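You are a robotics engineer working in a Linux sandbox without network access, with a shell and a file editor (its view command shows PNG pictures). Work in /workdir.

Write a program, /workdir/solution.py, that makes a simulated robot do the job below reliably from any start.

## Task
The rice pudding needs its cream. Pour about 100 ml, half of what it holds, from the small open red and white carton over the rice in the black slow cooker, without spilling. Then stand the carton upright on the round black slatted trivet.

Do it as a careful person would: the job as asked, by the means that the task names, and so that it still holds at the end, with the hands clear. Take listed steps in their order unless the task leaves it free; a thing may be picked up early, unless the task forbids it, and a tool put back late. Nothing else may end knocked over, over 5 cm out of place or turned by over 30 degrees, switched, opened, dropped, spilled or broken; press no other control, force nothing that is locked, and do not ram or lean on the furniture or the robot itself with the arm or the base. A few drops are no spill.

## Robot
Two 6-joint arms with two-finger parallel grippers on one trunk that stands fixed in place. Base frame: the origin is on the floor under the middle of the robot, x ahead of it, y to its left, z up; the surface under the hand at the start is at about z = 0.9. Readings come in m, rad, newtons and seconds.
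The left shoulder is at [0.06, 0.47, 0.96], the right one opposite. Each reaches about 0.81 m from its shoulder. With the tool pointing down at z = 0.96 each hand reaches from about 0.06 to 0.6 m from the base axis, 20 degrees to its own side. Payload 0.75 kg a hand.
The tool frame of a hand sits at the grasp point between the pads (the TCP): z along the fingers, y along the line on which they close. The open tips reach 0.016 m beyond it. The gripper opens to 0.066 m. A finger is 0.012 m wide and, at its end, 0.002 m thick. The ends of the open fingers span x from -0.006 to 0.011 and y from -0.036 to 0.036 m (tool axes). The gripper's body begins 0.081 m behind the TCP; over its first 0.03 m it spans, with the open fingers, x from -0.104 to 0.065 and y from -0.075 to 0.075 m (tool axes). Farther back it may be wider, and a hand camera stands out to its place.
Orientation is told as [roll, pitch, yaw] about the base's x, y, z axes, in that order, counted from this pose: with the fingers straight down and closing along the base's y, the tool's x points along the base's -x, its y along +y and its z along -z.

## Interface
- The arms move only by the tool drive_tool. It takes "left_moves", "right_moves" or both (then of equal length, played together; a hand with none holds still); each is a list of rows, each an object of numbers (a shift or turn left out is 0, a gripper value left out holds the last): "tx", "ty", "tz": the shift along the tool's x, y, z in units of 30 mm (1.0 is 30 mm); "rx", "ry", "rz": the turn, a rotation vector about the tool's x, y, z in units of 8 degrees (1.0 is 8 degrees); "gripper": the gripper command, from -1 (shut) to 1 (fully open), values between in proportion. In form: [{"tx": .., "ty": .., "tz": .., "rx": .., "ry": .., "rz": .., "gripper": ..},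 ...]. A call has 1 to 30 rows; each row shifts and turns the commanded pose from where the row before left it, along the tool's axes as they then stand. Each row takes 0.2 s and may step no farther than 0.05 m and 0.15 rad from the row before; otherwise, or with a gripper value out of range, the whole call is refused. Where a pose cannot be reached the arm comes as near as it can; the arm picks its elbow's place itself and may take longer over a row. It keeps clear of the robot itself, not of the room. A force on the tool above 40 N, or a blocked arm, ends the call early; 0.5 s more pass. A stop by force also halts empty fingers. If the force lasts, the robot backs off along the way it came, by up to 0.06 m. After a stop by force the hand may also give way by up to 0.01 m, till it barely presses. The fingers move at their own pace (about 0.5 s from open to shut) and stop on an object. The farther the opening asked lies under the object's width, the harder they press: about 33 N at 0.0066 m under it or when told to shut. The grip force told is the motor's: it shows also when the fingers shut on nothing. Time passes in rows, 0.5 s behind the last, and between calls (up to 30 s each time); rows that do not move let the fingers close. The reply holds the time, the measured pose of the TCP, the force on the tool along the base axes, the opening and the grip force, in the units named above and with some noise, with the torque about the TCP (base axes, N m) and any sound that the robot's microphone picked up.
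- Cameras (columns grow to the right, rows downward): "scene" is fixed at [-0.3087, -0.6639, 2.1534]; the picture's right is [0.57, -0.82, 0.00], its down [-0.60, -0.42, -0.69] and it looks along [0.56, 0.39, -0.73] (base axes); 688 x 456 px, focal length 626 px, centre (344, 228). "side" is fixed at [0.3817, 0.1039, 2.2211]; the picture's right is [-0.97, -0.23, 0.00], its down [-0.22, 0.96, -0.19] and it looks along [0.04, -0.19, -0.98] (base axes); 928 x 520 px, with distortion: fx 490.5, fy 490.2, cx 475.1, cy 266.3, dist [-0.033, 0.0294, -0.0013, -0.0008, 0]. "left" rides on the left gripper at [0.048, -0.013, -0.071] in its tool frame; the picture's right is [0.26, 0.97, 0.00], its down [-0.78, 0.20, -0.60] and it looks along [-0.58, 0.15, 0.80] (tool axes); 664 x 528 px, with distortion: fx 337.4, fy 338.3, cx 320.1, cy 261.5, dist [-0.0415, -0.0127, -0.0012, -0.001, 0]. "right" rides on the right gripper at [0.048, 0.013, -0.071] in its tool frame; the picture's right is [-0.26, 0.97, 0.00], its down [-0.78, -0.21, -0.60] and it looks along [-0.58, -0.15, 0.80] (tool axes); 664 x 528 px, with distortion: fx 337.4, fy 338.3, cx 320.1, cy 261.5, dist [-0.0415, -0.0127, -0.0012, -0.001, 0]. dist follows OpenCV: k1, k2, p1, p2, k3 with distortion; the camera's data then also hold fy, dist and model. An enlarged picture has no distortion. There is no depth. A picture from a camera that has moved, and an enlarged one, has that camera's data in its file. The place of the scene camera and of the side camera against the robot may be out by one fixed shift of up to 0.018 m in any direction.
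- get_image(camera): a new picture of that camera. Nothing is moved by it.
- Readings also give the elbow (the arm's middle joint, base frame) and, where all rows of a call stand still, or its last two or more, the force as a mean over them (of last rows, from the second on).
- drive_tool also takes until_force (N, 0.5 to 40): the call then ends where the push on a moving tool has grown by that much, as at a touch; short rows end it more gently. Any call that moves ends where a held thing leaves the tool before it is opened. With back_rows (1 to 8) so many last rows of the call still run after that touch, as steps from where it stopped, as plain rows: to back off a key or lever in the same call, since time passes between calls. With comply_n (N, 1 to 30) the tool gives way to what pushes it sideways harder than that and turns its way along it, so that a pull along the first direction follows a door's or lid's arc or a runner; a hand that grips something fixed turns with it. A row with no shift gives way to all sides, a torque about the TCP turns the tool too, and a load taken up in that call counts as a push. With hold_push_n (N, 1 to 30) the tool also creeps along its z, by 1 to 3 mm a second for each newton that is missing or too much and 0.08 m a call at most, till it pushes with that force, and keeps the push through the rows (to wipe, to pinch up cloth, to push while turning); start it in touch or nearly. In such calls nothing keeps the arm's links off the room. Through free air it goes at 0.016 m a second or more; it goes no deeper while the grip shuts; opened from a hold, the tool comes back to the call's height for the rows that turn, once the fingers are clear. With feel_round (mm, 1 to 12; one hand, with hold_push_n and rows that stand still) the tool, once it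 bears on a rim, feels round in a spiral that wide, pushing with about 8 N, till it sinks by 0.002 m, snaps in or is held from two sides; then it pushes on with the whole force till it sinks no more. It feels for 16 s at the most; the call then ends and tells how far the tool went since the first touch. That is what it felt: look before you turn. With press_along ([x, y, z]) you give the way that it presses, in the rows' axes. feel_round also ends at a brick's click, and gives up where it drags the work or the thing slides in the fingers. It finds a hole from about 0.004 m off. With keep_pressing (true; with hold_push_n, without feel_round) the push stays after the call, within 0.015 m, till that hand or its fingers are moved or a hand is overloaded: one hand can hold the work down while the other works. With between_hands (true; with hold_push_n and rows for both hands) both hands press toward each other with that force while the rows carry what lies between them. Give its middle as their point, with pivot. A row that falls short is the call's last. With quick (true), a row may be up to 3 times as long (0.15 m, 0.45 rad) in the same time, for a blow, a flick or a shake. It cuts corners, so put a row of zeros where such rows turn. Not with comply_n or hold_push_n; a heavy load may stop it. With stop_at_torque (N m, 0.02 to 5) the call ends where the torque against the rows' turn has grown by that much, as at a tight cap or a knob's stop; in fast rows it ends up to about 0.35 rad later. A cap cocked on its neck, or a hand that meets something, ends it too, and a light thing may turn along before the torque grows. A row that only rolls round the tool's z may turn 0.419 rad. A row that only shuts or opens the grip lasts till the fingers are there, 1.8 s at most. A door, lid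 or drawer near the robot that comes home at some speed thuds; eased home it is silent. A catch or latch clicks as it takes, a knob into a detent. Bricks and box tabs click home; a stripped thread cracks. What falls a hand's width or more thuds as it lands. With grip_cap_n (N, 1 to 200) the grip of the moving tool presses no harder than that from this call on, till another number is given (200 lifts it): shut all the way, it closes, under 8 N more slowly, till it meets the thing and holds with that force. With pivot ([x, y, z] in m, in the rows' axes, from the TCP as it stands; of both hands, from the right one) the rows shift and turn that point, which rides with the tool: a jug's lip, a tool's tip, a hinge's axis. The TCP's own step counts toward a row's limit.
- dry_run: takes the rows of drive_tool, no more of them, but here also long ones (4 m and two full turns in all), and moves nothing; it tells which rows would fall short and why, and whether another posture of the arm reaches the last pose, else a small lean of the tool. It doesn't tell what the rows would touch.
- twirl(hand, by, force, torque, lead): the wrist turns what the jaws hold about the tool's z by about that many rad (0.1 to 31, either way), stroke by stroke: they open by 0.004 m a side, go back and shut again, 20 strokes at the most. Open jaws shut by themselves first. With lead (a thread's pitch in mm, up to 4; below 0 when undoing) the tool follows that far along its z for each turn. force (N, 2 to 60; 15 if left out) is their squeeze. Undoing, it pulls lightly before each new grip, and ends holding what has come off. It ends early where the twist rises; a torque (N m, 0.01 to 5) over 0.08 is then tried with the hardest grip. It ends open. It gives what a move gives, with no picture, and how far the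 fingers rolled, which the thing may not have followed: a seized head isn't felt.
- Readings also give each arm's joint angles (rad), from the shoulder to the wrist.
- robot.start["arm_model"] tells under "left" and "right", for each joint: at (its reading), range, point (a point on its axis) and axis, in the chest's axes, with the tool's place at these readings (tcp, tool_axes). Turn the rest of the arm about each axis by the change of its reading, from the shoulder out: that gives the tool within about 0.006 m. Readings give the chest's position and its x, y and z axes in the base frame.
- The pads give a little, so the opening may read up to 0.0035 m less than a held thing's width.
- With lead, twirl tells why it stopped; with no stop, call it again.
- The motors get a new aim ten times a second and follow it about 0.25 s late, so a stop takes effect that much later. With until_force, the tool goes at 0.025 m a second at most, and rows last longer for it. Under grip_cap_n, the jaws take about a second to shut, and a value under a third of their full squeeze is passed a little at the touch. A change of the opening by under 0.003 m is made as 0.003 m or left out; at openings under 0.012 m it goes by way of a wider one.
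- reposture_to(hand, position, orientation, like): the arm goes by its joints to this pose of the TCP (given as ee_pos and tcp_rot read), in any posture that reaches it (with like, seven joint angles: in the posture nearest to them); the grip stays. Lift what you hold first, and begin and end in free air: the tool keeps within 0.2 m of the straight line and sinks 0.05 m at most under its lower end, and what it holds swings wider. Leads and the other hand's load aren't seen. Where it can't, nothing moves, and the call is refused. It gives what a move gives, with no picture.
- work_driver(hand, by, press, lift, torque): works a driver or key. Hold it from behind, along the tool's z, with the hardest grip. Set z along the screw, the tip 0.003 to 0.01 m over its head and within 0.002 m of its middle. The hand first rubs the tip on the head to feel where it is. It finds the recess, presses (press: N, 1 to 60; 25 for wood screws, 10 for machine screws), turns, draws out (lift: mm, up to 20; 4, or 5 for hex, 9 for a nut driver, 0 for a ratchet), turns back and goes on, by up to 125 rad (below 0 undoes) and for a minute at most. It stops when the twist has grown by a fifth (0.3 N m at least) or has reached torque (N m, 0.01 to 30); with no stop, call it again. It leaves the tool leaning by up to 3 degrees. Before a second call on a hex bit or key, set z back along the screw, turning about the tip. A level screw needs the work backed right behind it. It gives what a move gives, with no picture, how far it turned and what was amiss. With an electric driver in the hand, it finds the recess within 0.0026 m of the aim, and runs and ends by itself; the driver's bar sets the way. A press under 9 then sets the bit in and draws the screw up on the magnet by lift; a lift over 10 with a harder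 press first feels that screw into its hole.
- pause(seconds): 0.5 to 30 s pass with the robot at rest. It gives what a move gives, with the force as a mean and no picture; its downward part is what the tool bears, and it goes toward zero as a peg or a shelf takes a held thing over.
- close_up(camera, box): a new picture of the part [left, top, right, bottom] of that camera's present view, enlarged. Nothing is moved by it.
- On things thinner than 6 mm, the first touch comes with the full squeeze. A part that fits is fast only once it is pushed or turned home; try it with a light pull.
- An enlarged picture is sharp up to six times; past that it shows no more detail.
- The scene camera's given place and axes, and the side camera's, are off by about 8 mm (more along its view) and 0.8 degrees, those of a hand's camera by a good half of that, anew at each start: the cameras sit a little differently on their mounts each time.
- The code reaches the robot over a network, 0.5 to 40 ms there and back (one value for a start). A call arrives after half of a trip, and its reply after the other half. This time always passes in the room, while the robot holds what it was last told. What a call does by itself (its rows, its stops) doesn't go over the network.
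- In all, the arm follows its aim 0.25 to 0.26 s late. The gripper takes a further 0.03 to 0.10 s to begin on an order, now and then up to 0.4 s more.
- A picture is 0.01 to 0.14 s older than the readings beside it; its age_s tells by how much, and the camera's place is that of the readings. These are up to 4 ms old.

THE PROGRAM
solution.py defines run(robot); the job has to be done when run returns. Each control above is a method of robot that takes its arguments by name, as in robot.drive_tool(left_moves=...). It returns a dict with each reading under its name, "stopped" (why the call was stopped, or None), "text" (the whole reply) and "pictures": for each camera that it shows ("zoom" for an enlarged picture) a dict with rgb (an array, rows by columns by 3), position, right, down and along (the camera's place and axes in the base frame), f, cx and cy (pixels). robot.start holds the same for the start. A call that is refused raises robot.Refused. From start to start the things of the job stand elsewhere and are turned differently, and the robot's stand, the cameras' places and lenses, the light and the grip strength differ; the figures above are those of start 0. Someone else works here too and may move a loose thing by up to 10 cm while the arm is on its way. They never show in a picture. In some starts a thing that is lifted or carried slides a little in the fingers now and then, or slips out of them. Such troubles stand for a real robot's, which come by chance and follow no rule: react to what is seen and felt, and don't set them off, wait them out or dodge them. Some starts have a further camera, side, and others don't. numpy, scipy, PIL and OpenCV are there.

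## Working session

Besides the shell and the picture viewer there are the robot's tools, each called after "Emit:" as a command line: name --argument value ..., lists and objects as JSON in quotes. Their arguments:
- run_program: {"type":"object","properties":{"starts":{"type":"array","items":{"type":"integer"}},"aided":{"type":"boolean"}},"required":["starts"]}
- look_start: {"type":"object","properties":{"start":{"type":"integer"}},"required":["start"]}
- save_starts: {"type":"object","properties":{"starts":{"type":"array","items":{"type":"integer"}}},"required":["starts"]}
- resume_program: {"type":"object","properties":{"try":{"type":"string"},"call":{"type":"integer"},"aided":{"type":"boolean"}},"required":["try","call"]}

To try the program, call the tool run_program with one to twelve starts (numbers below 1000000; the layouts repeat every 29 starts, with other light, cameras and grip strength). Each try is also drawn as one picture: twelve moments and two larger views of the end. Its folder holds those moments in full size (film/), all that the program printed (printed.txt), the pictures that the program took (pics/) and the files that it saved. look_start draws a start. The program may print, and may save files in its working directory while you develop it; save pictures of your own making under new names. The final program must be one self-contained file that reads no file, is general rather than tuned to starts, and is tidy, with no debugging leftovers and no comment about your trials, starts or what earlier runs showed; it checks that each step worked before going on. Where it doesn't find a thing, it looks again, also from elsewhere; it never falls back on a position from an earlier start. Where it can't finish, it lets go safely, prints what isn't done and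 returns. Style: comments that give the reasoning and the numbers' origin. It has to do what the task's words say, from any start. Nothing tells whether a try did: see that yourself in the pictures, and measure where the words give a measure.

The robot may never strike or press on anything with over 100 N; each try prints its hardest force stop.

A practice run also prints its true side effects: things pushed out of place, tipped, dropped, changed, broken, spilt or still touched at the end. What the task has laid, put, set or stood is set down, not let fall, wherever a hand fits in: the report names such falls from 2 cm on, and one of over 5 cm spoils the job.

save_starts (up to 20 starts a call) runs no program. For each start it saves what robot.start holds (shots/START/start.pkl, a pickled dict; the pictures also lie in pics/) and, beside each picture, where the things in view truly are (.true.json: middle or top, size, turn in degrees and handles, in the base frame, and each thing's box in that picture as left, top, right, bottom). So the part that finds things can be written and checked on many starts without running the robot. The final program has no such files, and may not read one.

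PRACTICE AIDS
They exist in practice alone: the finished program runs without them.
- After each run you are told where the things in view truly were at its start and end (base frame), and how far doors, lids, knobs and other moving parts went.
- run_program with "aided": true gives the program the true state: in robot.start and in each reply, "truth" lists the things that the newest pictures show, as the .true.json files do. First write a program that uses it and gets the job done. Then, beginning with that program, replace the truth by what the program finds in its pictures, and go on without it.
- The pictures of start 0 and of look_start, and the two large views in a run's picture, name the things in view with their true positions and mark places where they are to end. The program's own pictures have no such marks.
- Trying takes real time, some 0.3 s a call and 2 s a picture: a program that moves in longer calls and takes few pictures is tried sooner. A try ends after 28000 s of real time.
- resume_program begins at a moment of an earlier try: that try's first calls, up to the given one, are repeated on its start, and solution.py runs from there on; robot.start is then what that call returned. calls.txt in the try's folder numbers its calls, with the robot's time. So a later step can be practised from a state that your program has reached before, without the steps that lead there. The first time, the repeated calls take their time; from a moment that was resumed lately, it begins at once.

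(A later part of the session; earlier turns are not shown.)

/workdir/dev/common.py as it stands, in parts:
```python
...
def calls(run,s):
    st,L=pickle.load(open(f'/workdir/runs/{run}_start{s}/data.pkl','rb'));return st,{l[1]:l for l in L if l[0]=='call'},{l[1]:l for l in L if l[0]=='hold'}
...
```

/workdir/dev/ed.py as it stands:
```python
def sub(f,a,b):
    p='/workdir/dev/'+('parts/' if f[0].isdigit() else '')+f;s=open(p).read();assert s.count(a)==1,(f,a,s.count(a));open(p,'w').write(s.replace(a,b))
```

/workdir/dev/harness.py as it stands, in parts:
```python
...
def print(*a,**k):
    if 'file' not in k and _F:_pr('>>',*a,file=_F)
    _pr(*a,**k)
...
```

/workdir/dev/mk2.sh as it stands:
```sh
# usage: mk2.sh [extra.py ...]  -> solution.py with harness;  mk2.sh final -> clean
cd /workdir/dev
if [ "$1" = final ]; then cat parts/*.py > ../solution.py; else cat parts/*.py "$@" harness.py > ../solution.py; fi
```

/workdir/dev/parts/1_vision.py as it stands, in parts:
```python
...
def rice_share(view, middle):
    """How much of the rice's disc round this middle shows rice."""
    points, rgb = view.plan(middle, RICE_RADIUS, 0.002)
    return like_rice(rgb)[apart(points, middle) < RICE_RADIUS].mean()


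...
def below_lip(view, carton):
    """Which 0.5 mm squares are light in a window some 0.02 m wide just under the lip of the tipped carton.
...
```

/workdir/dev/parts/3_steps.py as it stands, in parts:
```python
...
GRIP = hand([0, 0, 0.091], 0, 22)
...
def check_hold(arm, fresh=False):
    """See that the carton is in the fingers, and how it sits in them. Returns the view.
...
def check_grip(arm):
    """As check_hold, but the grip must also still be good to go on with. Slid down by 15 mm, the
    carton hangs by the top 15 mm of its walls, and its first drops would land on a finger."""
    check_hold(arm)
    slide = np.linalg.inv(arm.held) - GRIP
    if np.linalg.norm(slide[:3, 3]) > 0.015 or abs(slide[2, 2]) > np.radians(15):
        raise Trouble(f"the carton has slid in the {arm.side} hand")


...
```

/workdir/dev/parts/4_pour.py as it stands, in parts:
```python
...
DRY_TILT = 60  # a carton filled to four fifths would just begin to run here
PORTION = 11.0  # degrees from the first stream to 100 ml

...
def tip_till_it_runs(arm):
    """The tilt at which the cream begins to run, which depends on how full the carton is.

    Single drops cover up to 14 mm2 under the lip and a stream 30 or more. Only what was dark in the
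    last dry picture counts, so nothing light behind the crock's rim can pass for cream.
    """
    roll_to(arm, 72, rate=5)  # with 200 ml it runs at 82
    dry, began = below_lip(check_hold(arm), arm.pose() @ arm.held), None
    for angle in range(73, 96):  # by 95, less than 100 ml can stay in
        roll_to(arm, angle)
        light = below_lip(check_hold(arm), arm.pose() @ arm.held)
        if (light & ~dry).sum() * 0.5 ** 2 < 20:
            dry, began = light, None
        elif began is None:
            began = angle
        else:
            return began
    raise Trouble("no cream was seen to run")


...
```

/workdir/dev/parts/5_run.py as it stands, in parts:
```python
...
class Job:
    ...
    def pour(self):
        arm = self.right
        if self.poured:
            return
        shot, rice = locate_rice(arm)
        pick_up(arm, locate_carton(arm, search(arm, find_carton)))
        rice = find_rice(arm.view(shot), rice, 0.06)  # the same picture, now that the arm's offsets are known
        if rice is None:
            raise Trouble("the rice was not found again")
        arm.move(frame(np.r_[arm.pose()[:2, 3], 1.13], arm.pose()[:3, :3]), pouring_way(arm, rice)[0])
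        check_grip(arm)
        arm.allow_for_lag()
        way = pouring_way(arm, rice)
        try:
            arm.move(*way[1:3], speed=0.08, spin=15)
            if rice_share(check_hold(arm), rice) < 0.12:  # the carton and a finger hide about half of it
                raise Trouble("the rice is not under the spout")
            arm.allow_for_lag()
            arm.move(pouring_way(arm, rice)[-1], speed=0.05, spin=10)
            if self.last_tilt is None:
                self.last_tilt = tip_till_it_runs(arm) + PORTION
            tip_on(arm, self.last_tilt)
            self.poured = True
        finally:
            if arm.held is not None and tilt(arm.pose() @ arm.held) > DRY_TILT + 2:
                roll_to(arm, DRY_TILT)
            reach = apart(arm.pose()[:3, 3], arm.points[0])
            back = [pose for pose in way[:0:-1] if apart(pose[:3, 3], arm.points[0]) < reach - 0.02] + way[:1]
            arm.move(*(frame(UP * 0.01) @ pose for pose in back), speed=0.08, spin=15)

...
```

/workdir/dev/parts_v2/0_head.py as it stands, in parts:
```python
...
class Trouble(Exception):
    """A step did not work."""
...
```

```bash
cd /workdir/dev; for s in 204 206; do grep -h -E "hold|wet" ../runs/011_start$s/log.txt | cut -c1-150 | sed 's/array//' | awk '$1=="wet"{printf "   wet %s", $2; next}{printf "\n%s",$0}' | awk 'NR<12||NR%2'; done; sh mk2.sh final; python3 wet.py 011 204 206
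```

```text
 17    hold q0.58 tcp [-0.1 -1.2 90.4] pitch 21.5 side 1.1 tilt 0.9 foot [0.375 0.006 0.9  ] ('TRUE', 1, ([-15.,   6.,  -1.]))
 19    hold q0.54 tcp [-0.1 -1.2 90.4] pitch 21.5 side 1.1 tilt 1.4 foot [0.376 0.005 0.924] ('TRUE', 1, ([-14.,   4.,  -1.]))
 21    hold q0.56 tcp [-0.1 -1.2 90.4] pitch 21.5 side 1.1 tilt 0.2 foot [0.374 0.007 0.939] ('TRUE', 0, ([-15.,   5.,  -2.]))
 23    hold q0.48 tcp [ 0.1 -2.2 99.6] pitch 27.4 side 1.1 tilt 14.2 foot [ 0.491 -0.422  1.121] ('TRUE', 14, ([-7., 11., -3.]))
 25    hold q0.60 tcp [ 0.1 -2.2 99.6] pitch 27.4 side 1.1 tilt 51.2 foot [ 0.71  -0.448  1.141] ('TRUE', 51, ([-8., 15., -1.]))
 28    hold q0.55 tcp [  0.4  -3.8 113.3] pitch 30.6 side 1.1 tilt 71.3 foot [ 0.797 -0.465  1.151] ('TRUE', 71, ([-6., 15., -2.]))   wet 0.0
 30    hold q0.52 tcp [  0.4  -3.8 113.3] pitch 30.6 side 1.1 tilt 72.8 foot [ 0.797 -0.466  1.154] ('TRUE', 73, ([-6., 15., -2.]))   wet 0.0
 32    hold q0.52 tcp [  0.4  -3.8 113.3] pitch 30.6 side 1.1 tilt 74.0 foot [ 0.798 -0.468  1.158] ('TRUE', 74, ([-6., 15., -2.]))   wet 0.0
 34    hold q0.54 tcp [  0.4  -3.8 113.3] pitch 30.6 side 1.1 tilt 74.8 foot [ 0.798 -0.467  1.158] ('TRUE', 75, ([-6., 15., -3.]))   wet 0.0
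 36    hold q0.54 tcp [  0.4  -3.8 113.3] pitch 30.6 side 1.1 tilt 76.0 foot [ 0.799 -0.468  1.161] ('TRUE', 76, ([-6., 15., -3.]))   wet 0.0
 40    hold q0.52 tcp [  0.4  -3.8 113.3] pitch 30.6 side 1.1 tilt 77.9 foot [ 0.8   -0.467  1.164] ('TRUE', 78, ([-6., 15., -2.]))   wet 0.0
 44    hold q0.53 tcp [  0.4  -3.8 113.3] pitch 30.6 side 1.1 tilt 79.5 foot [ 0.8   -0.468  1.168] ('TRUE', 79, ([-6., 15., -1.]))   wet 0.0
 48    hold q0.46 tcp [  0.4  -3.8 113.3] pitch 30.6 side 1.1 tilt 81.6 foot [ 0.801 -0.468  1.172] ('TRUE', 81, ([-6., 15., -2.]))   wet 214.5
 52    hold q0.47 tcp [  0.4  -3.8 113.3] pitch 30.6 side 1.1 tilt 83.2 foot [ 0.802 -0.469  1.173] ('TRUE', 83, ([-6., 15., -2.]))
 56    hold q0.45 tcp [  0.4  -3.8 113.3] pitch 30.6 side 1.1 tilt 84.9 foot [ 0.803 -0.468  1.178] ('TRUE', 85, ([-6., 15., -1.]))
 60    hold q0.43 tcp [  0.4  -3.8 113.3] pitch 30.6 side 1.1 tilt 87.2 foot [ 0.804 -0.468  1.182] ('TRUE', 87, ([-6., 15., -1.]))
 64    hold q0.47 tcp [  0.4  -3.8 113.3] pitch 30.6 side 1.1 tilt 88.7 foot [ 0.805 -0.468  1.183] ('TRUE', 89, ([-5., 15., -2.]))
 68    hold q0.48 tcp [  0.4  -4.3 111.5] pitch 30.6 side 1.1 tilt 91.1 foot [ 0.804 -0.466  1.188] ('TRUE', 91, ([-7., 16., -3.]))
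 72    hold q0.50 tcp [  0.4  -4.3 111.5] pitch 30.6 side 1.1 tilt 91.9 foot [ 0.805 -0.465  1.19 ] ('TRUE', 92, ([-7., 17., -2.]))
 78    hold q0.47 tcp [  0.4  -4.3 111.5] pitch 30.6 side 1.1 tilt 91.8 foot [ 0.805 -0.465  1.189] ('TRUE', 92, ([-8., 17., -3.]))

 17    hold q0.56 tcp [ 0.7  0.9 89.4] pitch 21.9 side -0.7 tilt 0.7 foot [ 0.395 -0.057  0.898] ('TRUE', 0, ([ 5., -7., -2.]))
 19    hold q0.41 tcp [ 0.7  0.9 89.4] pitch 21.9 side -0.7 tilt 1.8 foot [ 0.392 -0.057  0.923] ('TRUE', 2, ([ 5., -7., -3.]))
 21    hold q0.49 tcp [ 0.7  0.9 89.4] pitch 21.9 side -0.7 tilt 0.4 foot [ 0.392 -0.056  0.937] ('TRUE', 0, ([ 5., -7., -3.]))
 23    hold q0.38 tcp [ 0.8  1.3 95.7] pitch 25.3 side -0.7 tilt 14.8 foot [ 0.485 -0.47   1.123] ('TRUE', 14, ([ 2., -6., -6.]))
 25    hold q0.42 tcp [  0.9   2.2 104.1] pitch 27.2 side -0.7 tilt 53.3 foot [ 0.703 -0.525  1.138] ('TRUE', 51, ([  3., -10.,  -5.]))
 28    hold q0.40 tcp [  0.9   2.2 104.1] pitch 27.2 side -0.7 tilt 71.6 foot [ 0.778 -0.529  1.159] ('TRUE', 69, ([  4., -12.,  -5.]))   wet 4.25
 30    hold q0.39 tcp [  0.9   2.2 104.1] pitch 27.2 side -0.7 tilt 73.0 foot [ 0.778 -0.53   1.163] ('TRUE', 71, ([  4., -10.,  -5.]))   wet 1.5
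 32    hold q0.40 tcp [  0.9   2.2 104.1] pitch 27.2 side -0.7 tilt 73.9 foot [ 0.779 -0.528  1.163] ('TRUE', 72, ([  3., -10.,  -5.]))   wet 1.5
 34    hold q0.37 tcp [  0.9   2.2 104.1] pitch 27.2 side -0.7 tilt 74.9 foot [ 0.78  -0.529  1.164] ('TRUE', 73, ([  4., -11.,  -6.]))   wet 0.0
 36    hold q0.40 tcp [  0.9   2.2 104.1] pitch 27.2 side -0.7 tilt 75.8 foot [ 0.78  -0.529  1.166] ('TRUE', 74, ([  4., -10.,  -6.]))   wet 0.0
 40    hold q0.39 tcp [  0.9   2.2 104.1] pitch 27.2 side -0.7 tilt 77.6 foot [ 0.781 -0.531  1.169] ('TRUE', 75, ([  4., -11.,  -5.]))   wet 0.0
 44    hold q0.40 tcp [  0.9   2.2 104.1] pitch 27.2 side -0.7 tilt 79.9 foot [ 0.781 -0.533  1.174] ('TRUE', 78, ([  4., -12.,  -4.]))   wet 0.0
 48    hold q0.40 tcp [  0.9   2.2 104.1] pitch 27.2 side -0.7 tilt 81.7 foot [ 0.782 -0.532  1.176] ('TRUE', 80, ([  4., -12.,  -4.]))   wet 0.0
 52    hold q0.38 tcp [ 0.8  2.8 99.8] pitch 27.8 side -0.7 tilt 83.6 foot [ 0.782 -0.529  1.18 ] ('TRUE', 82, ([ 3., -8., -4.]))   wet 79.0
 56    hold q0.41 tcp [ 0.8  2.8 99.8] pitch 27.8 side -0.7 tilt 85.5 foot [ 0.782 -0.528  1.183] ('TRUE', 83, ([ 2., -7., -4.]))
 60    hold q0.40 tcp [ 0.8  2.8 99.8] pitch 27.8 side -0.7 tilt 87.1 foot [ 0.783 -0.527  1.186] ('TRUE', 85, ([ 2., -6., -3.]))
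 64    hold q0.42 tcp [ 0.8  2.8 99.8] pitch 27.8 side -0.7 tilt 89.5 foot [ 0.783 -0.528  1.191] ('TRUE', 87, ([ 2., -7., -3.]))
 68    hold q0.39 tcp [ 0.8  2.8 99.8] pitch 27.8 side -0.7 tilt 90.8 foot [ 0.784 -0.527  1.19 ] ('TRUE', 89, ([ 2., -7., -5.]))
 72    hold q0.38 tcp [ 0.8  2.8 99.8] pitch 27.8 side -0.7 tilt 92.8 foot [ 0.786 -0.527  1.194] ('TRUE', 91, ([ 2., -8., -4.]))
 76    hold q0.35 tcp [ 0.8  2.8 99.8] pitch 27.8 side -0.7 tilt 93.8 foot [ 0.786 -0.528  1.197] ('TRUE', 92, ([ 3., -8., -5.]))
 82    hold q0.38 tcp [ 0.8  3.5 98.5] pitch 27.8 side -0.7 tilt 93.9 foot [ 0.785 -0.527  1.198] ('TRUE', 92, ([ 1., -6., -4.]))
204 71:3 73:2 74:3 75:3 76:3 76:2 78:2 79:0 80:0 81:30 82:122 82:112 83:171 84:154 85:200 86:210 87:209 88:177 89:193 90:184 91:190 92:220 92:90 92:42 92:40
206 72:0 73:1 74:0 75:0 76:0 77:1 78:2 79:2 80:5 81:3 82:4 83:35 84:67 84:54 86:18 86:48 87:88 88:74 90:104 90:86 91:88 92:106 93:97 94:113 94:44 94:79 94:52
```

View /workdir/dev/a.png

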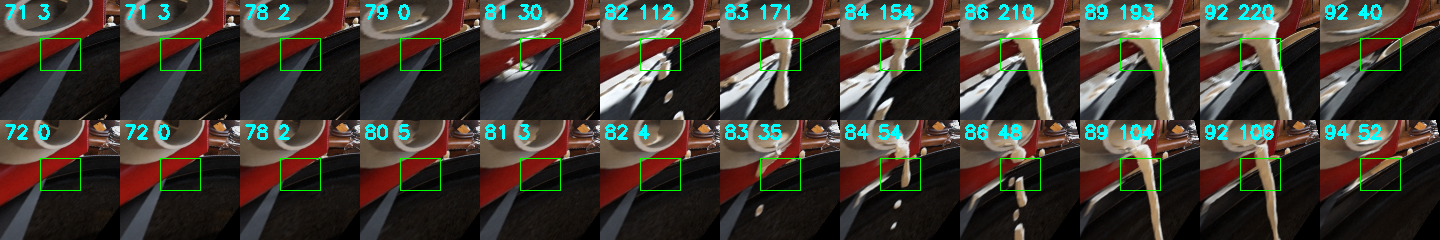

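```bash
cd /workdir/dev; cat > slides.py <<'E'
from common import *
import sys,glob
for d in sorted(sum([glob.glob(f'/workdir/runs/{r}_start*') for r in sys.argv[1:]],[])):
    run,s=d.split('/')[-1].split('_start')
    try:st,C,H=calls(run,int(s))
    except Exception:continue
    last={};out=[]
    for n,h in H.items():
        g=np.linalg.inv(h[3]);z=g[2,3]*1000;p=np.degrees(np.arcsin(-g[2,2]));tl=np.degrees(np.arccos((h[4]@h[3])[2,2]))
        fresh=C[n-1][2]=='drive_tool' and 'grip_cap_n' in C[n-1][3]
        if fresh:out.append(f'| {h[2][0].upper()} t{h[8]:.0f} z{z:.0f}');last=(z,p)
        elif abs(z-last[0])>4.5 or abs(p-last[1])>4:out.append(f'(t{h[8]:.0f} tilt{tl:.0f} z{z:.0f} p{p:.0f})');last=(z,p)
    if any(o[0]=='(' for o in out):print(run,s,*out)
    else:print(run,s,'none')
E
python3 slides.py 009 010 011 012
```

```text
009 103 | R t36 z88 (t38 tilt1 z115 p22) | L t163 z93
009 105 none
009 107 none
009 110 | R t34 z92 | L t155 z89 | L t194 z90 | L t233 z91 | L t272 z92 (t274 tilt1 z120 p22) | L t300 z92
009 111 none
009 116 none
009 123 none
009 99 | R t36 z90 (t52 tilt58 z98 p25) (t116 tilt10 z99 p34) | L t160 z93 (t171 tilt3 z100 p24)
010 200 none
010 201 | R t37 z90 (t58 tilt72 z101 p25) (t114 tilt15 z109 p25)
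010 202 none
010 203 none
010 204 | R t36 z89 (t58 tilt72 z94 p23)
010 205 | R t38 z89 (t51 tilt52 z95 p24)
011 200 none
011 202 none
011 204 | R t37 z90 (t46 tilt14 z100 p27) (t58 tilt71 z113 p31) (t84 tilt90 z108 p31)
011 206 | R t37 z89 (t46 tilt15 z96 p25) (t50 tilt53 z104 p27) (t101 tilt94 z99 p28)
012 200 none
012 202 none
012 204 none
012 206 none
```

```bash
cd /workdir/dev; python3 - <<'E'
from ed import sub
sub('3_steps.py','''    check_hold(arm)
    slide = np.linalg.inv(arm.held) - GRIP
    if np.linalg.norm(slide[:3, 3]) > 0.015 or abs(slide[2, 2]) > np.radians(15):
        raise Trouble(f"the carton has slid in the {arm.side} hand")
''','''    view = check_hold(arm)
    slide = np.linalg.inv(arm.held) - GRIP
    if np.linalg.norm(slide[:3, 3]) > 0.015 or abs(slide[2, 2]) > np.radians(15):
        raise Trouble(f"the carton has slid in the {arm.side} hand")
    return view
''')
sub('5_run.py','rice_share(check_hold(arm), rice) < 0.12:  # the carton and a finger hide about half of it','rice_share(check_grip(arm), rice) < 0.2:  # the carton and a finger hide up to half of it')
sub('4_pour.py','dry, began = below_lip(check_hold(arm)','dry, began = below_lip(check_grip(arm)')
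sub('4_pour.py','PORTION = 11.0  # degrees from the first stream to 100 ml','PORTION = 11.8  # degrees from the first stream until 100 ml are out; measured, 8.5 ml a degree')
E
sh mk2.sh
```

```text
(no output)
```

Emit:
run_program --starts '[110,300,301,302,303,304,305,306,307,308,309,310]' --aided true

```text
start 110: the program ran to its end; ended at 257 s after 184 calls; force stops 0; side effects: none; picture: runs/013_start110/film.png
truly, at the start (base frame, m): heavy cream carton middle [0.39, -0.05, 0.966], turned -90.0 degrees; stoneware crock middle [0.75, -0.35, 1.008], turned -90.0 degrees; trivet middle [0.338, 0.13, 0.909], turned 179.0 degrees; lid middle [0.33, -0.25, 0.905], turned -90.0 degrees; stoneware jug middle [0.62, -0.556, 0.993], turned 94.0 degrees; measuring cup middle [0.62, 0.54, 0.926], turned -15.0 degrees; slow cooker dial middle [0.603, -0.35, 0.943], turned to 0.0 degrees (shut 0.0, open 180.0); cinnamon sugar jar middle [0.594, -0.23, 0.981], turned -90.0 degrees; spoon middle [0.61, 0.42, 0.909], turned 10.0 degrees; top drawer middle [0.495, 0.475, 0.778], slid to 0.0 (shut 0.0, open 0.465); wooden spoon middle [0.702, -0.29, 1.042], turned -5.0 degrees
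truly, at the end (base frame, m): heavy cream carton middle [0.347, 0.127, 0.984], turned -89.0 degrees; stoneware crock middle [0.75, -0.35, 1.008], turned -90.0 degrees; trivet middle [0.338, 0.13, 0.909], turned 179.0 degrees; cinnamon sugar jar middle [0.594, -0.23, 0.981], turned -90.0 degrees; wooden spoon middle [0.703, -0.29, 1.042], turned -5.0 degrees; salt shaker middle [0.566, -0.094, 0.935], turned -90.0 degrees; mesh strainer middle [0.57, 0.059, 1.018], turned -38.0 degrees; slow cooker dial middle [0.603, -0.35, 0.943], turned to 0.0 degrees (shut 0.0, open 180.0); lid middle [0.33, -0.25, 0.905], turned -90.0 degrees; mixing bowl middle [0.611, 0.026, 0.974], turned -90.0 degrees; cork stopper middle [0.747, -0.061, 0.974], turned -60.0 degrees; slow cooker middle [0.749, -0.35, 0.983], turned -90.0 degrees; spice jar middle [0.747, -0.061, 0.937], turned -60.0 degrees; syrup bottle middle [0.816, -0.051, 1.014], turned -125.0 degrees
truly, parts that move: slow cooker dial turns from 0 (shut) to 180 (open) degrees: 0 at the start, 0 to 0 on the way, 0 at the end; top drawer slides from 0 (shut) to 465 (open) mm: 0 at the start, 0 to 0 on the way, 0 at the end; clear jar wire bail turns from 0 (shut) to 104 (open) degrees: 104 at the start, 104 to 104 on the way, 104 at the end
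While pouring the cream: the carton has slid in the right hand.
While clearing the hands: the right arm stopped: stopped in row 1 (right hand): the held thing left the tool; the commanded pose is now the measured one.
While clearing the hands: the carton is not in the right hand.
While standing the carton on the trivet: the left arm stopped: stopped in row 3 (left hand): the held thing left the tool; the commanded pose is now the measured one.
While clearing the hands: the carton is not in the left hand.
Done.

start 300: the program ran to its end; ended at 188 s after 130 calls; force stops 0; side effects: none; picture: runs/013_start300/film.png
truly, at the start (base frame, m): heavy cream carton middle [0.39, -0.05, 0.966], turned -90.0 degrees; stoneware crock middle [0.75, -0.35, 1.008], turned -90.0 degrees; trivet middle [0.339, 0.158, 0.909], turned 95.0 degrees; lid middle [0.33, -0.25, 0.905], turned -90.0 degrees; stoneware jug middle [0.62, -0.556, 0.993], turned 94.0 degrees; measuring cup middle [0.62, 0.54, 0.926], turned -15.0 degrees; slow cooker dial middle [0.603, -0.35, 0.943], turned to 0.0 degrees (shut 0.0, open 180.0); cinnamon sugar jar middle [0.594, -0.23, 0.981], turned -90.0 degrees; spoon middle [0.61, 0.42, 0.909], turned 10.0 degrees; top drawer middle [0.495, 0.475, 0.778], slid to 0.0 (shut 0.0, open 0.465)
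truly, at the end (base frame, m): heavy cream carton middle [0.35, 0.157, 0.984], turned -89.0 degrees; stoneware crock middle [0.75, -0.35, 1.008], turned -90.0 degrees; trivet middle [0.339, 0.158, 0.909], turned 95.0 degrees; cinnamon sugar jar middle [0.594, -0.23, 0.981], turned -90.0 degrees; lid middle [0.33, -0.25, 0.905], turned -90.0 degrees; mesh strainer middle [0.57, 0.059, 1.018], turned -38.0 degrees; salt shaker middle [0.566, -0.094, 0.935], turned -90.0 degrees; wooden spoon middle [0.703, -0.29, 1.042], turned -5.0 degrees; mixing bowl middle [0.611, 0.026, 0.974], turned -90.0 degrees; slow cooker dial middle [0.603, -0.35, 0.943], turned to 0.0 degrees (shut 0.0, open 180.0); cork stopper middle [0.747, -0.061, 0.974], turned -60.0 degrees
truly, parts that move: slow cooker dial turns from 0 (shut) to 180 (open) degrees: 0 at the start, 0 to 0 on the way, 0 at the end; top drawer slides from 0 (shut) to 465 (open) mm: 0 at the start, 0 to 0 on the way, 0 at the end; clear jar wire bail turns from 0 (shut) to 104 (open) degrees: 104 at the start, 104 to 104 on the way, 104 at the end
Done.

start 301: the program ran to its end; ended at 183 s after 128 calls; force stops 0; side effects: none; picture: runs/013_start301/film.png
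truly, at the start (base frame, m): heavy cream carton middle [0.39, 0.0, 0.966], turned -90.0 degrees; stoneware crock middle [0.75, -0.3, 1.008], turned -90.0 degrees; trivet middle [0.358, 0.282, 0.909], turned 169.0 degrees; stoneware jug middle [0.62, -0.506, 0.993], turned 94.0 degrees; lid middle [0.33, -0.2, 0.905], turned -90.0 degrees; measuring cup middle [0.62, 0.59, 0.926], turned -15.0 degrees; slow cooker dial middle [0.603, -0.3, 0.943], turned to 0.0 degrees (shut 0.0, open 180.0); spoon middle [0.61, 0.47, 0.909], turned 10.0 degrees; top drawer middle [0.495, 0.525, 0.778], slid to 0.0 (shut 0.0, open 0.465)
truly, at the end (base frame, m): heavy cream carton middle [0.357, 0.278, 0.984], turned -90.0 degrees; stoneware crock middle [0.75, -0.3, 1.008], turned -90.0 degrees; trivet middle [0.358, 0.282, 0.909], turned 169.0 degrees; cinnamon sugar jar middle [0.594, -0.18, 0.981], turned -90.0 degrees; lid middle [0.33, -0.2, 0.905], turned -90.0 degrees; salt shaker middle [0.566, -0.044, 0.935], turned -90.0 degrees; mesh strainer middle [0.57, 0.109, 1.018], turned -38.0 degrees; wooden spoon middle [0.703, -0.24, 1.042], turned -5.0 degrees; slow cooker dial middle [0.603, -0.3, 0.943], turned to 0.0 degrees (shut 0.0, open 180.0); mixing bowl middle [0.611, 0.076, 0.974], turned -90.0 degrees; cork stopper middle [0.747, -0.011, 0.974], turned -60.0 degrees
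truly, parts that move: slow cooker dial turns from 0 (shut) to 180 (open) degrees: 0 at the start, 0 to 0 on the way, 0 at the end; top drawer slides from 0 (shut) to 465 (open) mm: 0 at the start, 0 to 0 on the way, 0 at the end; clear jar wire bail turns from 0 (shut) to 104 (open) degrees: 104 at the start, 104 to 104 on the way, 104 at the end
Done.

start 302: the program ran to its end; ended at 189 s after 133 calls; force stops 0; side effects: none; picture: runs/013_start302/film.png
truly, at the start (base frame, m): heavy cream carton middle [0.39, -0.15, 0.966], turned -90.0 degrees; stoneware crock middle [0.75, -0.45, 1.008], turned -90.0 degrees; trivet middle [0.325, 0.168, 0.909], turned 0.0 degrees; lid middle [0.33, -0.35, 0.905], turned -90.0 degrees; slow cooker dial middle [0.603, -0.45, 0.943], turned to 0.0 degrees (shut 0.0, open 180.0); measuring cup middle [0.62, 0.44, 0.926], turned -15.0 degrees; cinnamon sugar jar middle [0.594, -0.33, 0.981], turned -90.0 degrees; stoneware jug middle [0.62, -0.656, 0.993], turned 94.0 degrees; sponge middle [0.6, 0.61, 0.916]; wooden spoon middle [0.702, -0.39, 1.042], turned -5.0 degrees; top drawer middle [0.495, 0.375, 0.778], slid to 0.0 (shut 0.0, open 0.465); salt shaker middle [0.566, -0.194, 0.935], turned -90.0 degrees; spoon middle [0.61, 0.32, 0.909], turned 10.0 degrees
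truly, at the end (base frame, m): heavy cream carton middle [0.335, 0.164, 0.984], turned -90.0 degrees; stoneware crock middle [0.75, -0.45, 1.008], turned -90.0 degrees; trivet middle [0.325, 0.168, 0.909], turned 0.0 degrees; mesh strainer middle [0.57, -0.041, 1.018], turned -38.0 degrees; salt shaker middle [0.566, -0.194, 0.935], turned -90.0 degrees; mixing bowl middle [0.611, -0.074, 0.974], turned -90.0 degrees; cinnamon sugar jar middle [0.594, -0.33, 0.981], turned -90.0 degrees; lid middle [0.33, -0.35, 0.905], turned -90.0 degrees; wooden spoon middle [0.703, -0.39, 1.042], turned -5.0 degrees; cork stopper middle [0.747, -0.161, 0.974], turned -60.0 degrees; slow cooker dial middle [0.603, -0.45, 0.943], turned to 0.0 degrees (shut 0.0, open 180.0)
truly, parts that move: slow cooker dial turns from 0 (shut) to 180 (open) degrees: 0 at the start, 0 to 0 on the way, 0 at the end; top drawer slides from 0 (shut) to 465 (open) mm: 0 at the start, 0 to 0 on the way, 0 at the end; clear jar wire bail turns from 0 (shut) to 104 (open) degrees: 104 at the start, 104 to 104 on the way, 104 at the end
Done.

start 303: the program ran to its end; ended at 193 s after 132 calls; force stops 0; side effects: none; picture: runs/013_start303/film.png
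truly, at the start (base frame, m): heavy cream carton middle [0.39, -0.05, 0.966], turned -90.0 degrees; stoneware crock middle [0.75, -0.35, 1.008], turned -90.0 degrees; trivet middle [0.354, 0.103, 0.909], turned 1.0 degrees; lid middle [0.33, -0.25, 0.905], turned -90.0 degrees; stoneware jug middle [0.62, -0.556, 0.993], turned 94.0 degrees; measuring cup middle [0.62, 0.54, 0.926], turned -15.0 degrees; slow cooker dial middle [0.603, -0.35, 0.943], turned to 0.0 degrees (shut 0.0, open 180.0); cinnamon sugar jar middle [0.594, -0.23, 0.981], turned -90.0 degrees; spoon middle [0.61, 0.42, 0.909], turned 10.0 degrees; top drawer middle [0.495, 0.475, 0.778], slid to 0.0 (shut 0.0, open 0.465)
truly, at the end (base frame, m): heavy cream carton middle [0.365, 0.1, 0.984], turned -90.0 degrees; stoneware crock middle [0.75, -0.35, 1.008], turned -90.0 degrees; trivet middle [0.354, 0.103, 0.909], turned 1.0 degrees; cinnamon sugar jar middle [0.594, -0.23, 0.981], turned -90.0 degrees; lid middle [0.33, -0.25, 0.905], turned -90.0 degrees; wooden spoon middle [0.703, -0.29, 1.042], turned -5.0 degrees; salt shaker middle [0.566, -0.094, 0.935], turned -90.0 degrees; slow cooker dial middle [0.603, -0.35, 0.943], turned to 0.0 degrees (shut 0.0, open 180.0); mesh strainer middle [0.57, 0.059, 1.018], turned -38.0 degrees; mixing bowl middle [0.611, 0.026, 0.974], turned -90.0 degrees
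truly, parts that move: slow cooker dial turns from 0 (shut) to 180 (open) degrees: 0 at the start, 0 to 0 on the way, 0 at the end; top drawer slides from 0 (shut) to 465 (open) mm: 0 at the start, 0 to 0 on the way, 0 at the end; clear jar wire bail turns from 0 (shut) to 104 (open) degrees: 104 at the start, 104 to 104 on the way, 104 at the end
Done.

start 304: the program ran to its end; ended at 187 s after 130 calls; force stops 0; side effects: none; picture: runs/013_start304/film.png
truly, at the start (base frame, m): heavy cream carton middle [0.39, -0.05, 0.966], turned -90.0 degrees; stoneware crock middle [0.75, -0.35, 1.008], turned -90.0 degrees; trivet middle [0.353, 0.283, 0.909], turned 115.0 degrees; lid middle [0.33, -0.25, 0.905], turned -90.0 degrees; stoneware jug middle [0.62, -0.556, 0.993], turned 94.0 degrees; measuring cup middle [0.62, 0.54, 0.926], turned -15.0 degrees; slow cooker dial middle [0.603, -0.35, 0.943], turned to 0.0 degrees (shut 0.0, open 180.0); cinnamon sugar jar middle [0.594, -0.23, 0.981], turned -90.0 degrees; spoon middle [0.61, 0.42, 0.909], turned 10.0 degrees; top drawer middle [0.495, 0.475, 0.778], slid to 0.0 (shut 0.0, open 0.465)
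truly, at the end (base frame, m): heavy cream carton middle [0.363, 0.278, 0.984], turned -90.0 degrees; stoneware crock middle [0.75, -0.35, 1.008], turned -90.0 degrees; trivet middle [0.353, 0.283, 0.909], turned 115.0 degrees; mesh strainer middle [0.57, 0.059, 1.018], turned -38.0 degrees; cinnamon sugar jar middle [0.594, -0.23, 0.981], turned -90.0 degrees; salt shaker middle [0.566, -0.094, 0.935], turned -90.0 degrees; lid middle [0.33, -0.25, 0.905], turned -90.0 degrees; mixing bowl middle [0.611, 0.026, 0.974], turned -90.0 degrees; wooden spoon middle [0.703, -0.29, 1.042], turned -5.0 degrees; slow cooker dial middle [0.603, -0.35, 0.943], turned to 0.0 degrees (shut 0.0, open 180.0); cork stopper middle [0.747, -0.061, 0.974], turned -60.0 degrees
truly, parts that move: slow cooker dial turns from 0 (shut) to 180 (open) degrees: 0 at the start, 0 to 0 on the way, 0 at the end; top drawer slides from 0 (shut) to 465 (open) mm: 0 at the start, 0 to 0 on the way, 0 at the end; clear jar wire bail turns from 0 (shut) to 104 (open) degrees: 104 at the start, 104 to 104 on the way, 104 at the end; second drawer slides from 0 (shut) to 465 (open) mm: 0 at the start, 0 to 0 on the way, 0 at the end
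Done.

start 305: the program ran to its end; ended at 187 s after 130 calls; force stops 0; side effects: none; picture: runs/013_start305/film.png
truly, at the start (base frame, m): heavy cream carton middle [0.39, -0.05, 0.966], turned -90.0 degrees; stoneware crock middle [0.75, -0.35, 1.008], turned -90.0 degrees; trivet middle [0.348, 0.213, 0.909], turned 157.0 degrees; lid middle [0.33, -0.25, 0.905], turned -90.0 degrees; stoneware jug middle [0.62, -0.556, 0.993], turned 94.0 degrees; measuring cup middle [0.62, 0.54, 0.926], turned -15.0 degrees; slow cooker dial middle [0.603, -0.35, 0.943], turned to 0.0 degrees (shut 0.0, open 180.0); cinnamon sugar jar middle [0.594, -0.23, 0.981], turned -90.0 degrees; spoon middle [0.61, 0.42, 0.909], turned 10.0 degrees; top drawer middle [0.495, 0.475, 0.778], slid to 0.0 (shut 0.0, open 0.465)
truly, at the end (base frame, m): heavy cream carton middle [0.358, 0.207, 0.984], turned -91.0 degrees; stoneware crock middle [0.75, -0.35, 1.008], turned -90.0 degrees; trivet middle [0.348, 0.213, 0.909], turned 156.0 degrees; mesh strainer middle [0.57, 0.059, 1.018], turned -38.0 degrees; cinnamon sugar jar middle [0.594, -0.23, 0.981], turned -90.0 degrees; salt shaker middle [0.566, -0.094, 0.935], turned -90.0 degrees; lid middle [0.33, -0.25, 0.905], turned -90.0 degrees; mixing bowl middle [0.611, 0.026, 0.974], turned -90.0 degrees; wooden spoon middle [0.703, -0.29, 1.042], turned -5.0 degrees; slow cooker dial middle [0.603, -0.35, 0.943], turned to 0.0 degrees (shut 0.0, open 180.0); cork stopper middle [0.747, -0.061, 0.974], turned -60.0 degrees
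truly, parts that move: slow cooker dial turns from 0 (shut) to 180 (open) degrees: 0 at the start, 0 to 0 on the way, 0 at the end; top drawer slides from 0 (shut) to 465 (open) mm: 0 at the start, 0 to 0 on the way, 0 at the end; clear jar wire bail turns from 0 (shut) to 104 (open) degrees: 104 at the start, 104 to 104 on the way, 104 at the end
Done.

start 306: the program ran to its end; ended at 186 s after 130 calls; force stops 0; side effects: none; picture: runs/013_start306/film.png
truly, at the start (base frame, m): heavy cream carton middle [0.39, -0.05, 0.966], turned -90.0 degrees; stoneware crock middle [0.75, -0.35, 1.008], turned -90.0 degrees; trivet middle [0.338, 0.202, 0.909], turned 168.0 degrees; lid middle [0.33, -0.25, 0.905], turned -90.0 degrees; stoneware jug middle [0.62, -0.556, 0.993], turned 94.0 degrees; measuring cup middle [0.62, 0.54, 0.926], turned -15.0 degrees; slow cooker dial middle [0.603, -0.35, 0.943], turned to 0.0 degrees (shut 0.0, open 180.0); cinnamon sugar jar middle [0.594, -0.23, 0.981], turned -90.0 degrees; spoon middle [0.61, 0.42, 0.909], turned 10.0 degrees; top drawer middle [0.495, 0.475, 0.778], slid to 0.0 (shut 0.0, open 0.465)
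truly, at the end (base frame, m): heavy cream carton middle [0.35, 0.199, 0.984], turned -90.0 degrees; stoneware crock middle [0.75, -0.35, 1.008], turned -90.0 degrees; trivet middle [0.338, 0.202, 0.909], turned 168.0 degrees; mesh strainer middle [0.57, 0.059, 1.018], turned -38.0 degrees; cinnamon sugar jar middle [0.594, -0.23, 0.981], turned -90.0 degrees; salt shaker middle [0.566, -0.094, 0.935], turned -90.0 degrees; lid middle [0.33, -0.25, 0.905], turned -90.0 degrees; mixing bowl middle [0.611, 0.026, 0.974], turned -90.0 degrees; wooden spoon middle [0.703, -0.29, 1.042], turned -5.0 degrees; slow cooker dial middle [0.603, -0.35, 0.943], turned to 0.0 degrees (shut 0.0, open 180.0); cork stopper middle [0.747, -0.061, 0.974], turned -60.0 degrees
truly, parts that move: slow cooker dial turns from 0 (shut) to 180 (open) degrees: 0 at the start, 0 to 0 on the way, 0 at the end; top drawer slides from 0 (shut) to 465 (open) mm: 0 at the start, 0 to 0 on the way, 0 at the end; clear jar wire bail turns from 0 (shut) to 104 (open) degrees: 104 at the start, 104 to 104 on the way, 104 at the end
Done.

start 307: the program ran to its end; ended at 191 s after 137 calls; force stops 0; side effects: none; picture: runs/013_start307/film.png
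truly, at the start (base frame, m): heavy cream carton middle [0.39, -0.05, 0.966], turned -90.0 degrees; stoneware crock middle [0.75, -0.35, 1.008], turned -90.0 degrees; trivet middle [0.354, 0.132, 0.909], turned -22.0 degrees; lid middle [0.33, -0.25, 0.905], turned -90.0 degrees; stoneware jug middle [0.62, -0.556, 0.993], turned 94.0 degrees; measuring cup middle [0.62, 0.54, 0.926], turned -15.0 degrees; slow cooker dial middle [0.603, -0.35, 0.943], turned to 0.0 degrees (shut 0.0, open 180.0); cinnamon sugar jar middle [0.594, -0.23, 0.981], turned -90.0 degrees; spoon middle [0.61, 0.42, 0.909], turned 10.0 degrees; top drawer middle [0.495, 0.475, 0.778], slid to 0.0 (shut 0.0, open 0.465)
truly, at the end (base frame, m): heavy cream carton middle [0.36, 0.128, 0.984], turned -88.0 degrees; stoneware crock middle [0.75, -0.35, 1.008], turned -90.0 degrees; trivet middle [0.354, 0.132, 0.909], turned -22.0 degrees; cinnamon sugar jar middle [0.594, -0.23, 0.981], turned -90.0 degrees; lid middle [0.33, -0.25, 0.905], turned -90.0 degrees; salt shaker middle [0.566, -0.094, 0.935], turned -90.0 degrees; mesh strainer middle [0.57, 0.059, 1.018], turned -38.0 degrees; wooden spoon middle [0.703, -0.29, 1.042], turned -5.0 degrees; mixing bowl middle [0.611, 0.026, 0.974], turned -90.0 degrees; slow cooker dial middle [0.603, -0.35, 0.943], turned to 0.0 degrees (shut 0.0, open 180.0); cork stopper middle [0.747, -0.061, 0.974], turned -60.0 degrees
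truly, parts that move: slow cooker dial turns from 0 (shut) to 180 (open) degrees: 0 at the start, 0 to 0 on the way, 0 at the end; top drawer slides from 0 (shut) to 465 (open) mm: 0 at the start, 0 to 0 on the way, 0 at the end; clear jar wire bail turns from 0 (shut) to 104 (open) degrees: 104 at the start, 104 to 104 on the way, 104 at the end
Done.

start 308: the program ran to its end; ended at 238 s after 176 calls; force stops 0; side effects: none; picture: runs/013_start308/film.png
truly, at the start (base frame, m): heavy cream carton middle [0.39, -0.05, 0.966], turned -90.0 degrees; stoneware crock middle [0.75, -0.35, 1.008], turned -90.0 degrees; trivet middle [0.368, 0.176, 0.909], turned 15.0 degrees; lid middle [0.33, -0.25, 0.905], turned -90.0 degrees; stoneware jug middle [0.62, -0.556, 0.993], turned 94.0 degrees; measuring cup middle [0.62, 0.54, 0.926], turned -15.0 degrees; slow cooker dial middle [0.603, -0.35, 0.943], turned to 0.0 degrees (shut 0.0, open 180.0); spoon middle [0.61, 0.42, 0.909], turned 10.0 degrees; cinnamon sugar jar middle [0.594, -0.23, 0.981], turned -90.0 degrees; top drawer middle [0.495, 0.475, 0.778], slid to 0.0 (shut 0.0, open 0.465)
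truly, at the end (base frame, m): heavy cream carton middle [0.379, 0.171, 0.984], turned -89.0 degrees; stoneware crock middle [0.75, -0.35, 1.008], turned -90.0 degrees; trivet middle [0.368, 0.176, 0.909], turned 15.0 degrees; mesh strainer middle [0.572, 0.06, 1.018], turned -39.0 degrees; cinnamon sugar jar middle [0.594, -0.23, 0.981], turned -90.0 degrees; salt shaker middle [0.566, -0.094, 0.935], turned -90.0 degrees; mixing bowl middle [0.611, 0.026, 0.974], turned -90.0 degrees; wooden spoon middle [0.703, -0.29, 1.042], turned -5.0 degrees; lid middle [0.33, -0.25, 0.905], turned -90.0 degrees; slow cooker dial middle [0.603, -0.35, 0.943], turned to 0.0 degrees (shut 0.0, open 180.0); cork stopper middle [0.747, -0.061, 0.974], turned -60.0 degrees; spice jar middle [0.747, -0.061, 0.937], turned -60.0 degrees; syrup bottle middle [0.816, -0.051, 1.014], turned -125.0 degrees
truly, parts that move: slow cooker dial turns from 0 (shut) to 180 (open) degrees: 0 at the start, 0 to 0 on the way, 0 at the end; top drawer slides from 0 (shut) to 465 (open) mm: 0 at the start, 0 to 0 on the way, 0 at the end; clear jar wire bail turns from 0 (shut) to 104 (open) degrees: 104 at the start, 104 to 104 on the way, 104 at the end; gingerbread paper tag turns from 0 (shut) to 110 (open) degrees: -0 at the start, -0 to -0 on the way, -0 at the end
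While standing the carton on the trivet: something is under the carton.
While clearing the hands: something is under the carton.
While clearing the hands: something is under the carton.
While standing the carton on the trivet: the left arm stopped: stopped in row 3 (left hand): the held thing left the tool; the commanded pose is now the measured one.
While clearing the hands: the carton is not in the left hand.
Done.

start 309: the program ran to its end; ended at 193 s after 132 calls; force stops 0; side effects: none; picture: runs/013_start309/film.png
truly, at the start (base frame, m): heavy cream carton middle [0.39, -0.1, 0.966], turned -90.0 degrees; stoneware crock middle [0.75, -0.4, 1.008], turned -90.0 degrees; trivet middle [0.349, 0.152, 0.909], turned 12.0 degrees; lid middle [0.33, -0.3, 0.905], turned -90.0 degrees; measuring cup middle [0.62, 0.49, 0.926], turned -15.0 degrees; slow cooker dial middle [0.603, -0.4, 0.943], turned to 0.0 degrees (shut 0.0, open 180.0); stoneware jug middle [0.62, -0.606, 0.993], turned 94.0 degrees; cinnamon sugar jar middle [0.594, -0.28, 0.981], turned -90.0 degrees; sponge middle [0.6, 0.66, 0.916]; top drawer middle [0.495, 0.425, 0.778], slid to 0.0 (shut 0.0, open 0.465); spoon middle [0.61, 0.37, 0.909], turned 10.0 degrees; wooden spoon middle [0.702, -0.34, 1.042], turned -5.0 degrees
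truly, at the end (base frame, m): heavy cream carton middle [0.355, 0.148, 0.984], turned -91.0 degrees; stoneware crock middle [0.75, -0.4, 1.008], turned -90.0 degrees; trivet middle [0.349, 0.152, 0.909], turned 12.0 degrees; mesh strainer middle [0.57, 0.009, 1.018], turned -38.0 degrees; cinnamon sugar jar middle [0.594, -0.28, 0.981], turned -90.0 degrees; salt shaker middle [0.566, -0.144, 0.935], turned -90.0 degrees; lid middle [0.33, -0.3, 0.905], turned -90.0 degrees; mixing bowl middle [0.611, -0.024, 0.974], turned -90.0 degrees; wooden spoon middle [0.703, -0.34, 1.042], turned -5.0 degrees; slow cooker dial middle [0.603, -0.4, 0.943], turned to 0.0 degrees (shut 0.0, open 180.0); cork stopper middle [0.747, -0.111, 0.974], turned -60.0 degrees
truly, parts that move: slow cooker dial turns from 0 (shut) to 180 (open) degrees: 0 at the start, 0 to 0 on the way, 0 at the end; top drawer slides from 0 (shut) to 465 (open) mm: 0 at the start, 0 to 0 on the way, 0 at the end; clear jar wire bail turns from 0 (shut) to 104 (open) degrees: 104 at the start, 104 to 104 on the way, 104 at the end
Done.

start 310: the program ran to its end; ended at 194 s after 132 calls; force stops 0; side effects: none; picture: runs/013_start310/film.png
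truly, at the start (base frame, m): heavy cream carton middle [0.39, -0.15, 0.966], turned -90.0 degrees; stoneware crock middle [0.75, -0.45, 1.008], turned -90.0 degrees; trivet middle [0.343, 0.159, 0.909], turned 90.0 degrees; lid middle [0.33, -0.35, 0.905], turned -90.0 degrees; slow cooker dial middle [0.603, -0.45, 0.943], turned to 0.0 degrees (shut 0.0, open 180.0); cinnamon sugar jar middle [0.594, -0.33, 0.981], turned -90.0 degrees; measuring cup middle [0.62, 0.44, 0.926], turned -15.0 degrees; stoneware jug middle [0.62, -0.656, 0.993], turned 94.0 degrees; sponge middle [0.6, 0.61, 0.916]; wooden spoon middle [0.702, -0.39, 1.042], turned -5.0 degrees; top drawer middle [0.495, 0.375, 0.778], slid to 0.0 (shut 0.0, open 0.465); salt shaker middle [0.566, -0.194, 0.935], turned -90.0 degrees; spoon middle [0.61, 0.32, 0.909], turned 10.0 degrees
truly, at the end (base frame, m): heavy cream carton middle [0.355, 0.157, 0.984], turned -90.0 degrees; stoneware crock middle [0.75, -0.45, 1.008], turned -90.0 degrees; trivet middle [0.343, 0.159, 0.909], turned 90.0 degrees; mesh strainer middle [0.57, -0.041, 1.018], turned -38.0 degrees; mixing bowl middle [0.611, -0.074, 0.974], turned -90.0 degrees; salt shaker middle [0.566, -0.194, 0.935], turned -90.0 degrees; cinnamon sugar jar middle [0.594, -0.33, 0.981], turned -90.0 degrees; lid middle [0.33, -0.35, 0.905], turned -90.0 degrees; wooden spoon middle [0.703, -0.39, 1.042], turned -5.0 degrees; cork stopper middle [0.747, -0.161, 0.974], turned -60.0 degrees
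truly, parts that move: slow cooker dial turns from 0 (shut) to 180 (open) degrees: 0 at the start, 0 to 0 on the way, 0 at the end; top drawer slides from 0 (shut) to 465 (open) mm: 0 at the start, 0 to 0 on the way, 0 at the end; clear jar wire bail turns from 0 (shut) to 104 (open) degrees: 104 at the start, 104 to 104 on the way, 104 at the end
Done.
```

```bash
cd /workdir/dev; python3 slides.py 013; awk '/watch/{f=1} f' ../runs/013_start308/log.txt | sed 's/array//g; s/np.float64//g; s/ q \[[^]]*\]//' | cut -c1-170 | head -75
```

```text
013 110 | R t38 z90 (t41 tilt0 z132 p22) | R t73 z91 (t82 tilt13 z96 p24) (t153 tilt13 z102 p25) (t159 tilt13 z119 p38) (t160 tilt7 z116 p31) | L t201 z89 | L t230 z89 (t240 tilt3 z96 p24)
013 300 none
013 301 | R t36 z90 (t45 tilt14 z95 p25) (t50 tilt52 z102 p26) (t117 tilt1 z109 p30) | L t158 z91
013 302 none
013 303 none
013 304 none
013 305 none
013 306 none
013 307 | R t37 z90 (t51 tilt52 z97 p24) (t122 tilt3 z102 p27) (t123 tilt12 z104 p39) | L t163 z91
013 308 | R t38 z89 (t47 tilt14 z96 p27) (t115 tilt15 z103 p28) (t137 tilt12 z109 p38) | L t181 z93 | L t210 z91
013 309 | R t38 z89 (t52 tilt53 z99 p26) (t124 tilt3 z109 p27) (t125 tilt11 z106 p39) (t127 tilt0 z115 p39) | L t167 z92
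013 310 none
159    watch q0.60 [ 0.403 -0.039  0.938] to trivet [-37. 210.] True handle 79 [0.516 0.365 1.051]
       place_on [0.375 0.171 0.918]
160 t 220.5 l n21 goal [0.372 0.164 1.031] err [ 2. -1.  6.] [-0.9 -0.6  0. ] F 16 w 0.0539 16.4
161    hold q0.54 tcp [-2.  -0.1 93.6] pitch 24.4 side 0.5 tilt 3.2 foot [0.377 0.161 0.943] ('TRUE', 3, ([-5., -8., -1.]))
       find_trivet 0.34 [0.365 0.173 0.918]
162    watch q0.59 [0.379 0.168 0.943] to trivet [-14.   5.] True handle 79 [0.516 0.365 1.051]
       place_on [0.375 0.173 0.918]
163 t 223.7 l n 3 goal [0.375 0.167 1.034] err [-1.  2.  0.] [-0.3 -0.1 -0.1] F 11 w 0.0539 16.0
164    hold q0.56 tcp [-2.  -0.1 93.6] pitch 24.4 side 0.5 tilt 0.4 foot [0.372 0.167 0.94 ] ('TRUE', 1, ([-5., -7., -0.]))
       find_trivet 0.35 [0.366 0.172 0.918]
165    watch q0.59 [0.374 0.173 0.94 ] to trivet [-8. -1.] True handle 79 [0.516 0.365 1.051]
       place_on [0.376 0.172 0.918]
166    hold q0.55 tcp [-2.  -0.1 93.6] pitch 24.4 side 0.5 tilt 0.4 foot [0.372 0.167 0.94 ] ('TRUE', 1, ([-5., -7., -1.]))
167 t 227.3 l n 3 goal [0.376 0.166 1.03 ] err [-1.  1.  6.] [-0.9 -0.   0. ] F 11 w 0.0539 16.2
168    hold q0.52 tcp [-2.  -0.1 93.6] pitch 24.4 side 0.5 tilt 0.9 foot [0.373 0.165 0.942] ('TRUE', 2, ([-5., -8., -1.]))
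169 t 228.6 l n 3 goal [0.376 0.166 1.018] err [ 3. -1.  1.] [-0.3 -0.5  0.2] F 6 w 0.0539 15.9
170    hold q0.54 tcp [-2.  -0.1 93.6] pitch 24.4 side 0.5 tilt 0.6 foot [0.377 0.165 0.925] ('TRUE', 1, ([-5., -7., -0.]))
171 t 230.3 l n 5 goal [0.376 0.166 1.008] err [ 0. -1.  4.] [ 0.2 -0.4 -0.5] F 7 w 0.0539 16.0
173 t 234.1 l n 9 goal [0.317 0.165 1.028] err [-0.  1.  1.] [-0.6  0.1  0. ] F 15 w 0.0661 0.0
174 t 236.2 l n 8 goal [0.215 0.165 1.178] err [-2.  3. -0.] [-0.2 -0.  -0.4] F 10 w 0.0661 0.1
175    sight q0.62 (([0.3675, 0.161 , 0.9202]), (178.4), (0.2)) off [ 0.6 -0.4  0.7  3.8 -0.8 -4.1] cam [0.1 4.7 6.4]
       find_trivet 0.32 [0.365 0.171 0.918]
176    watch q0.65 [0.377 0.167 0.92 ] to trivet [-12.   5.] True handle 79 [0.516 0.365 1.051]
>> Done.
```

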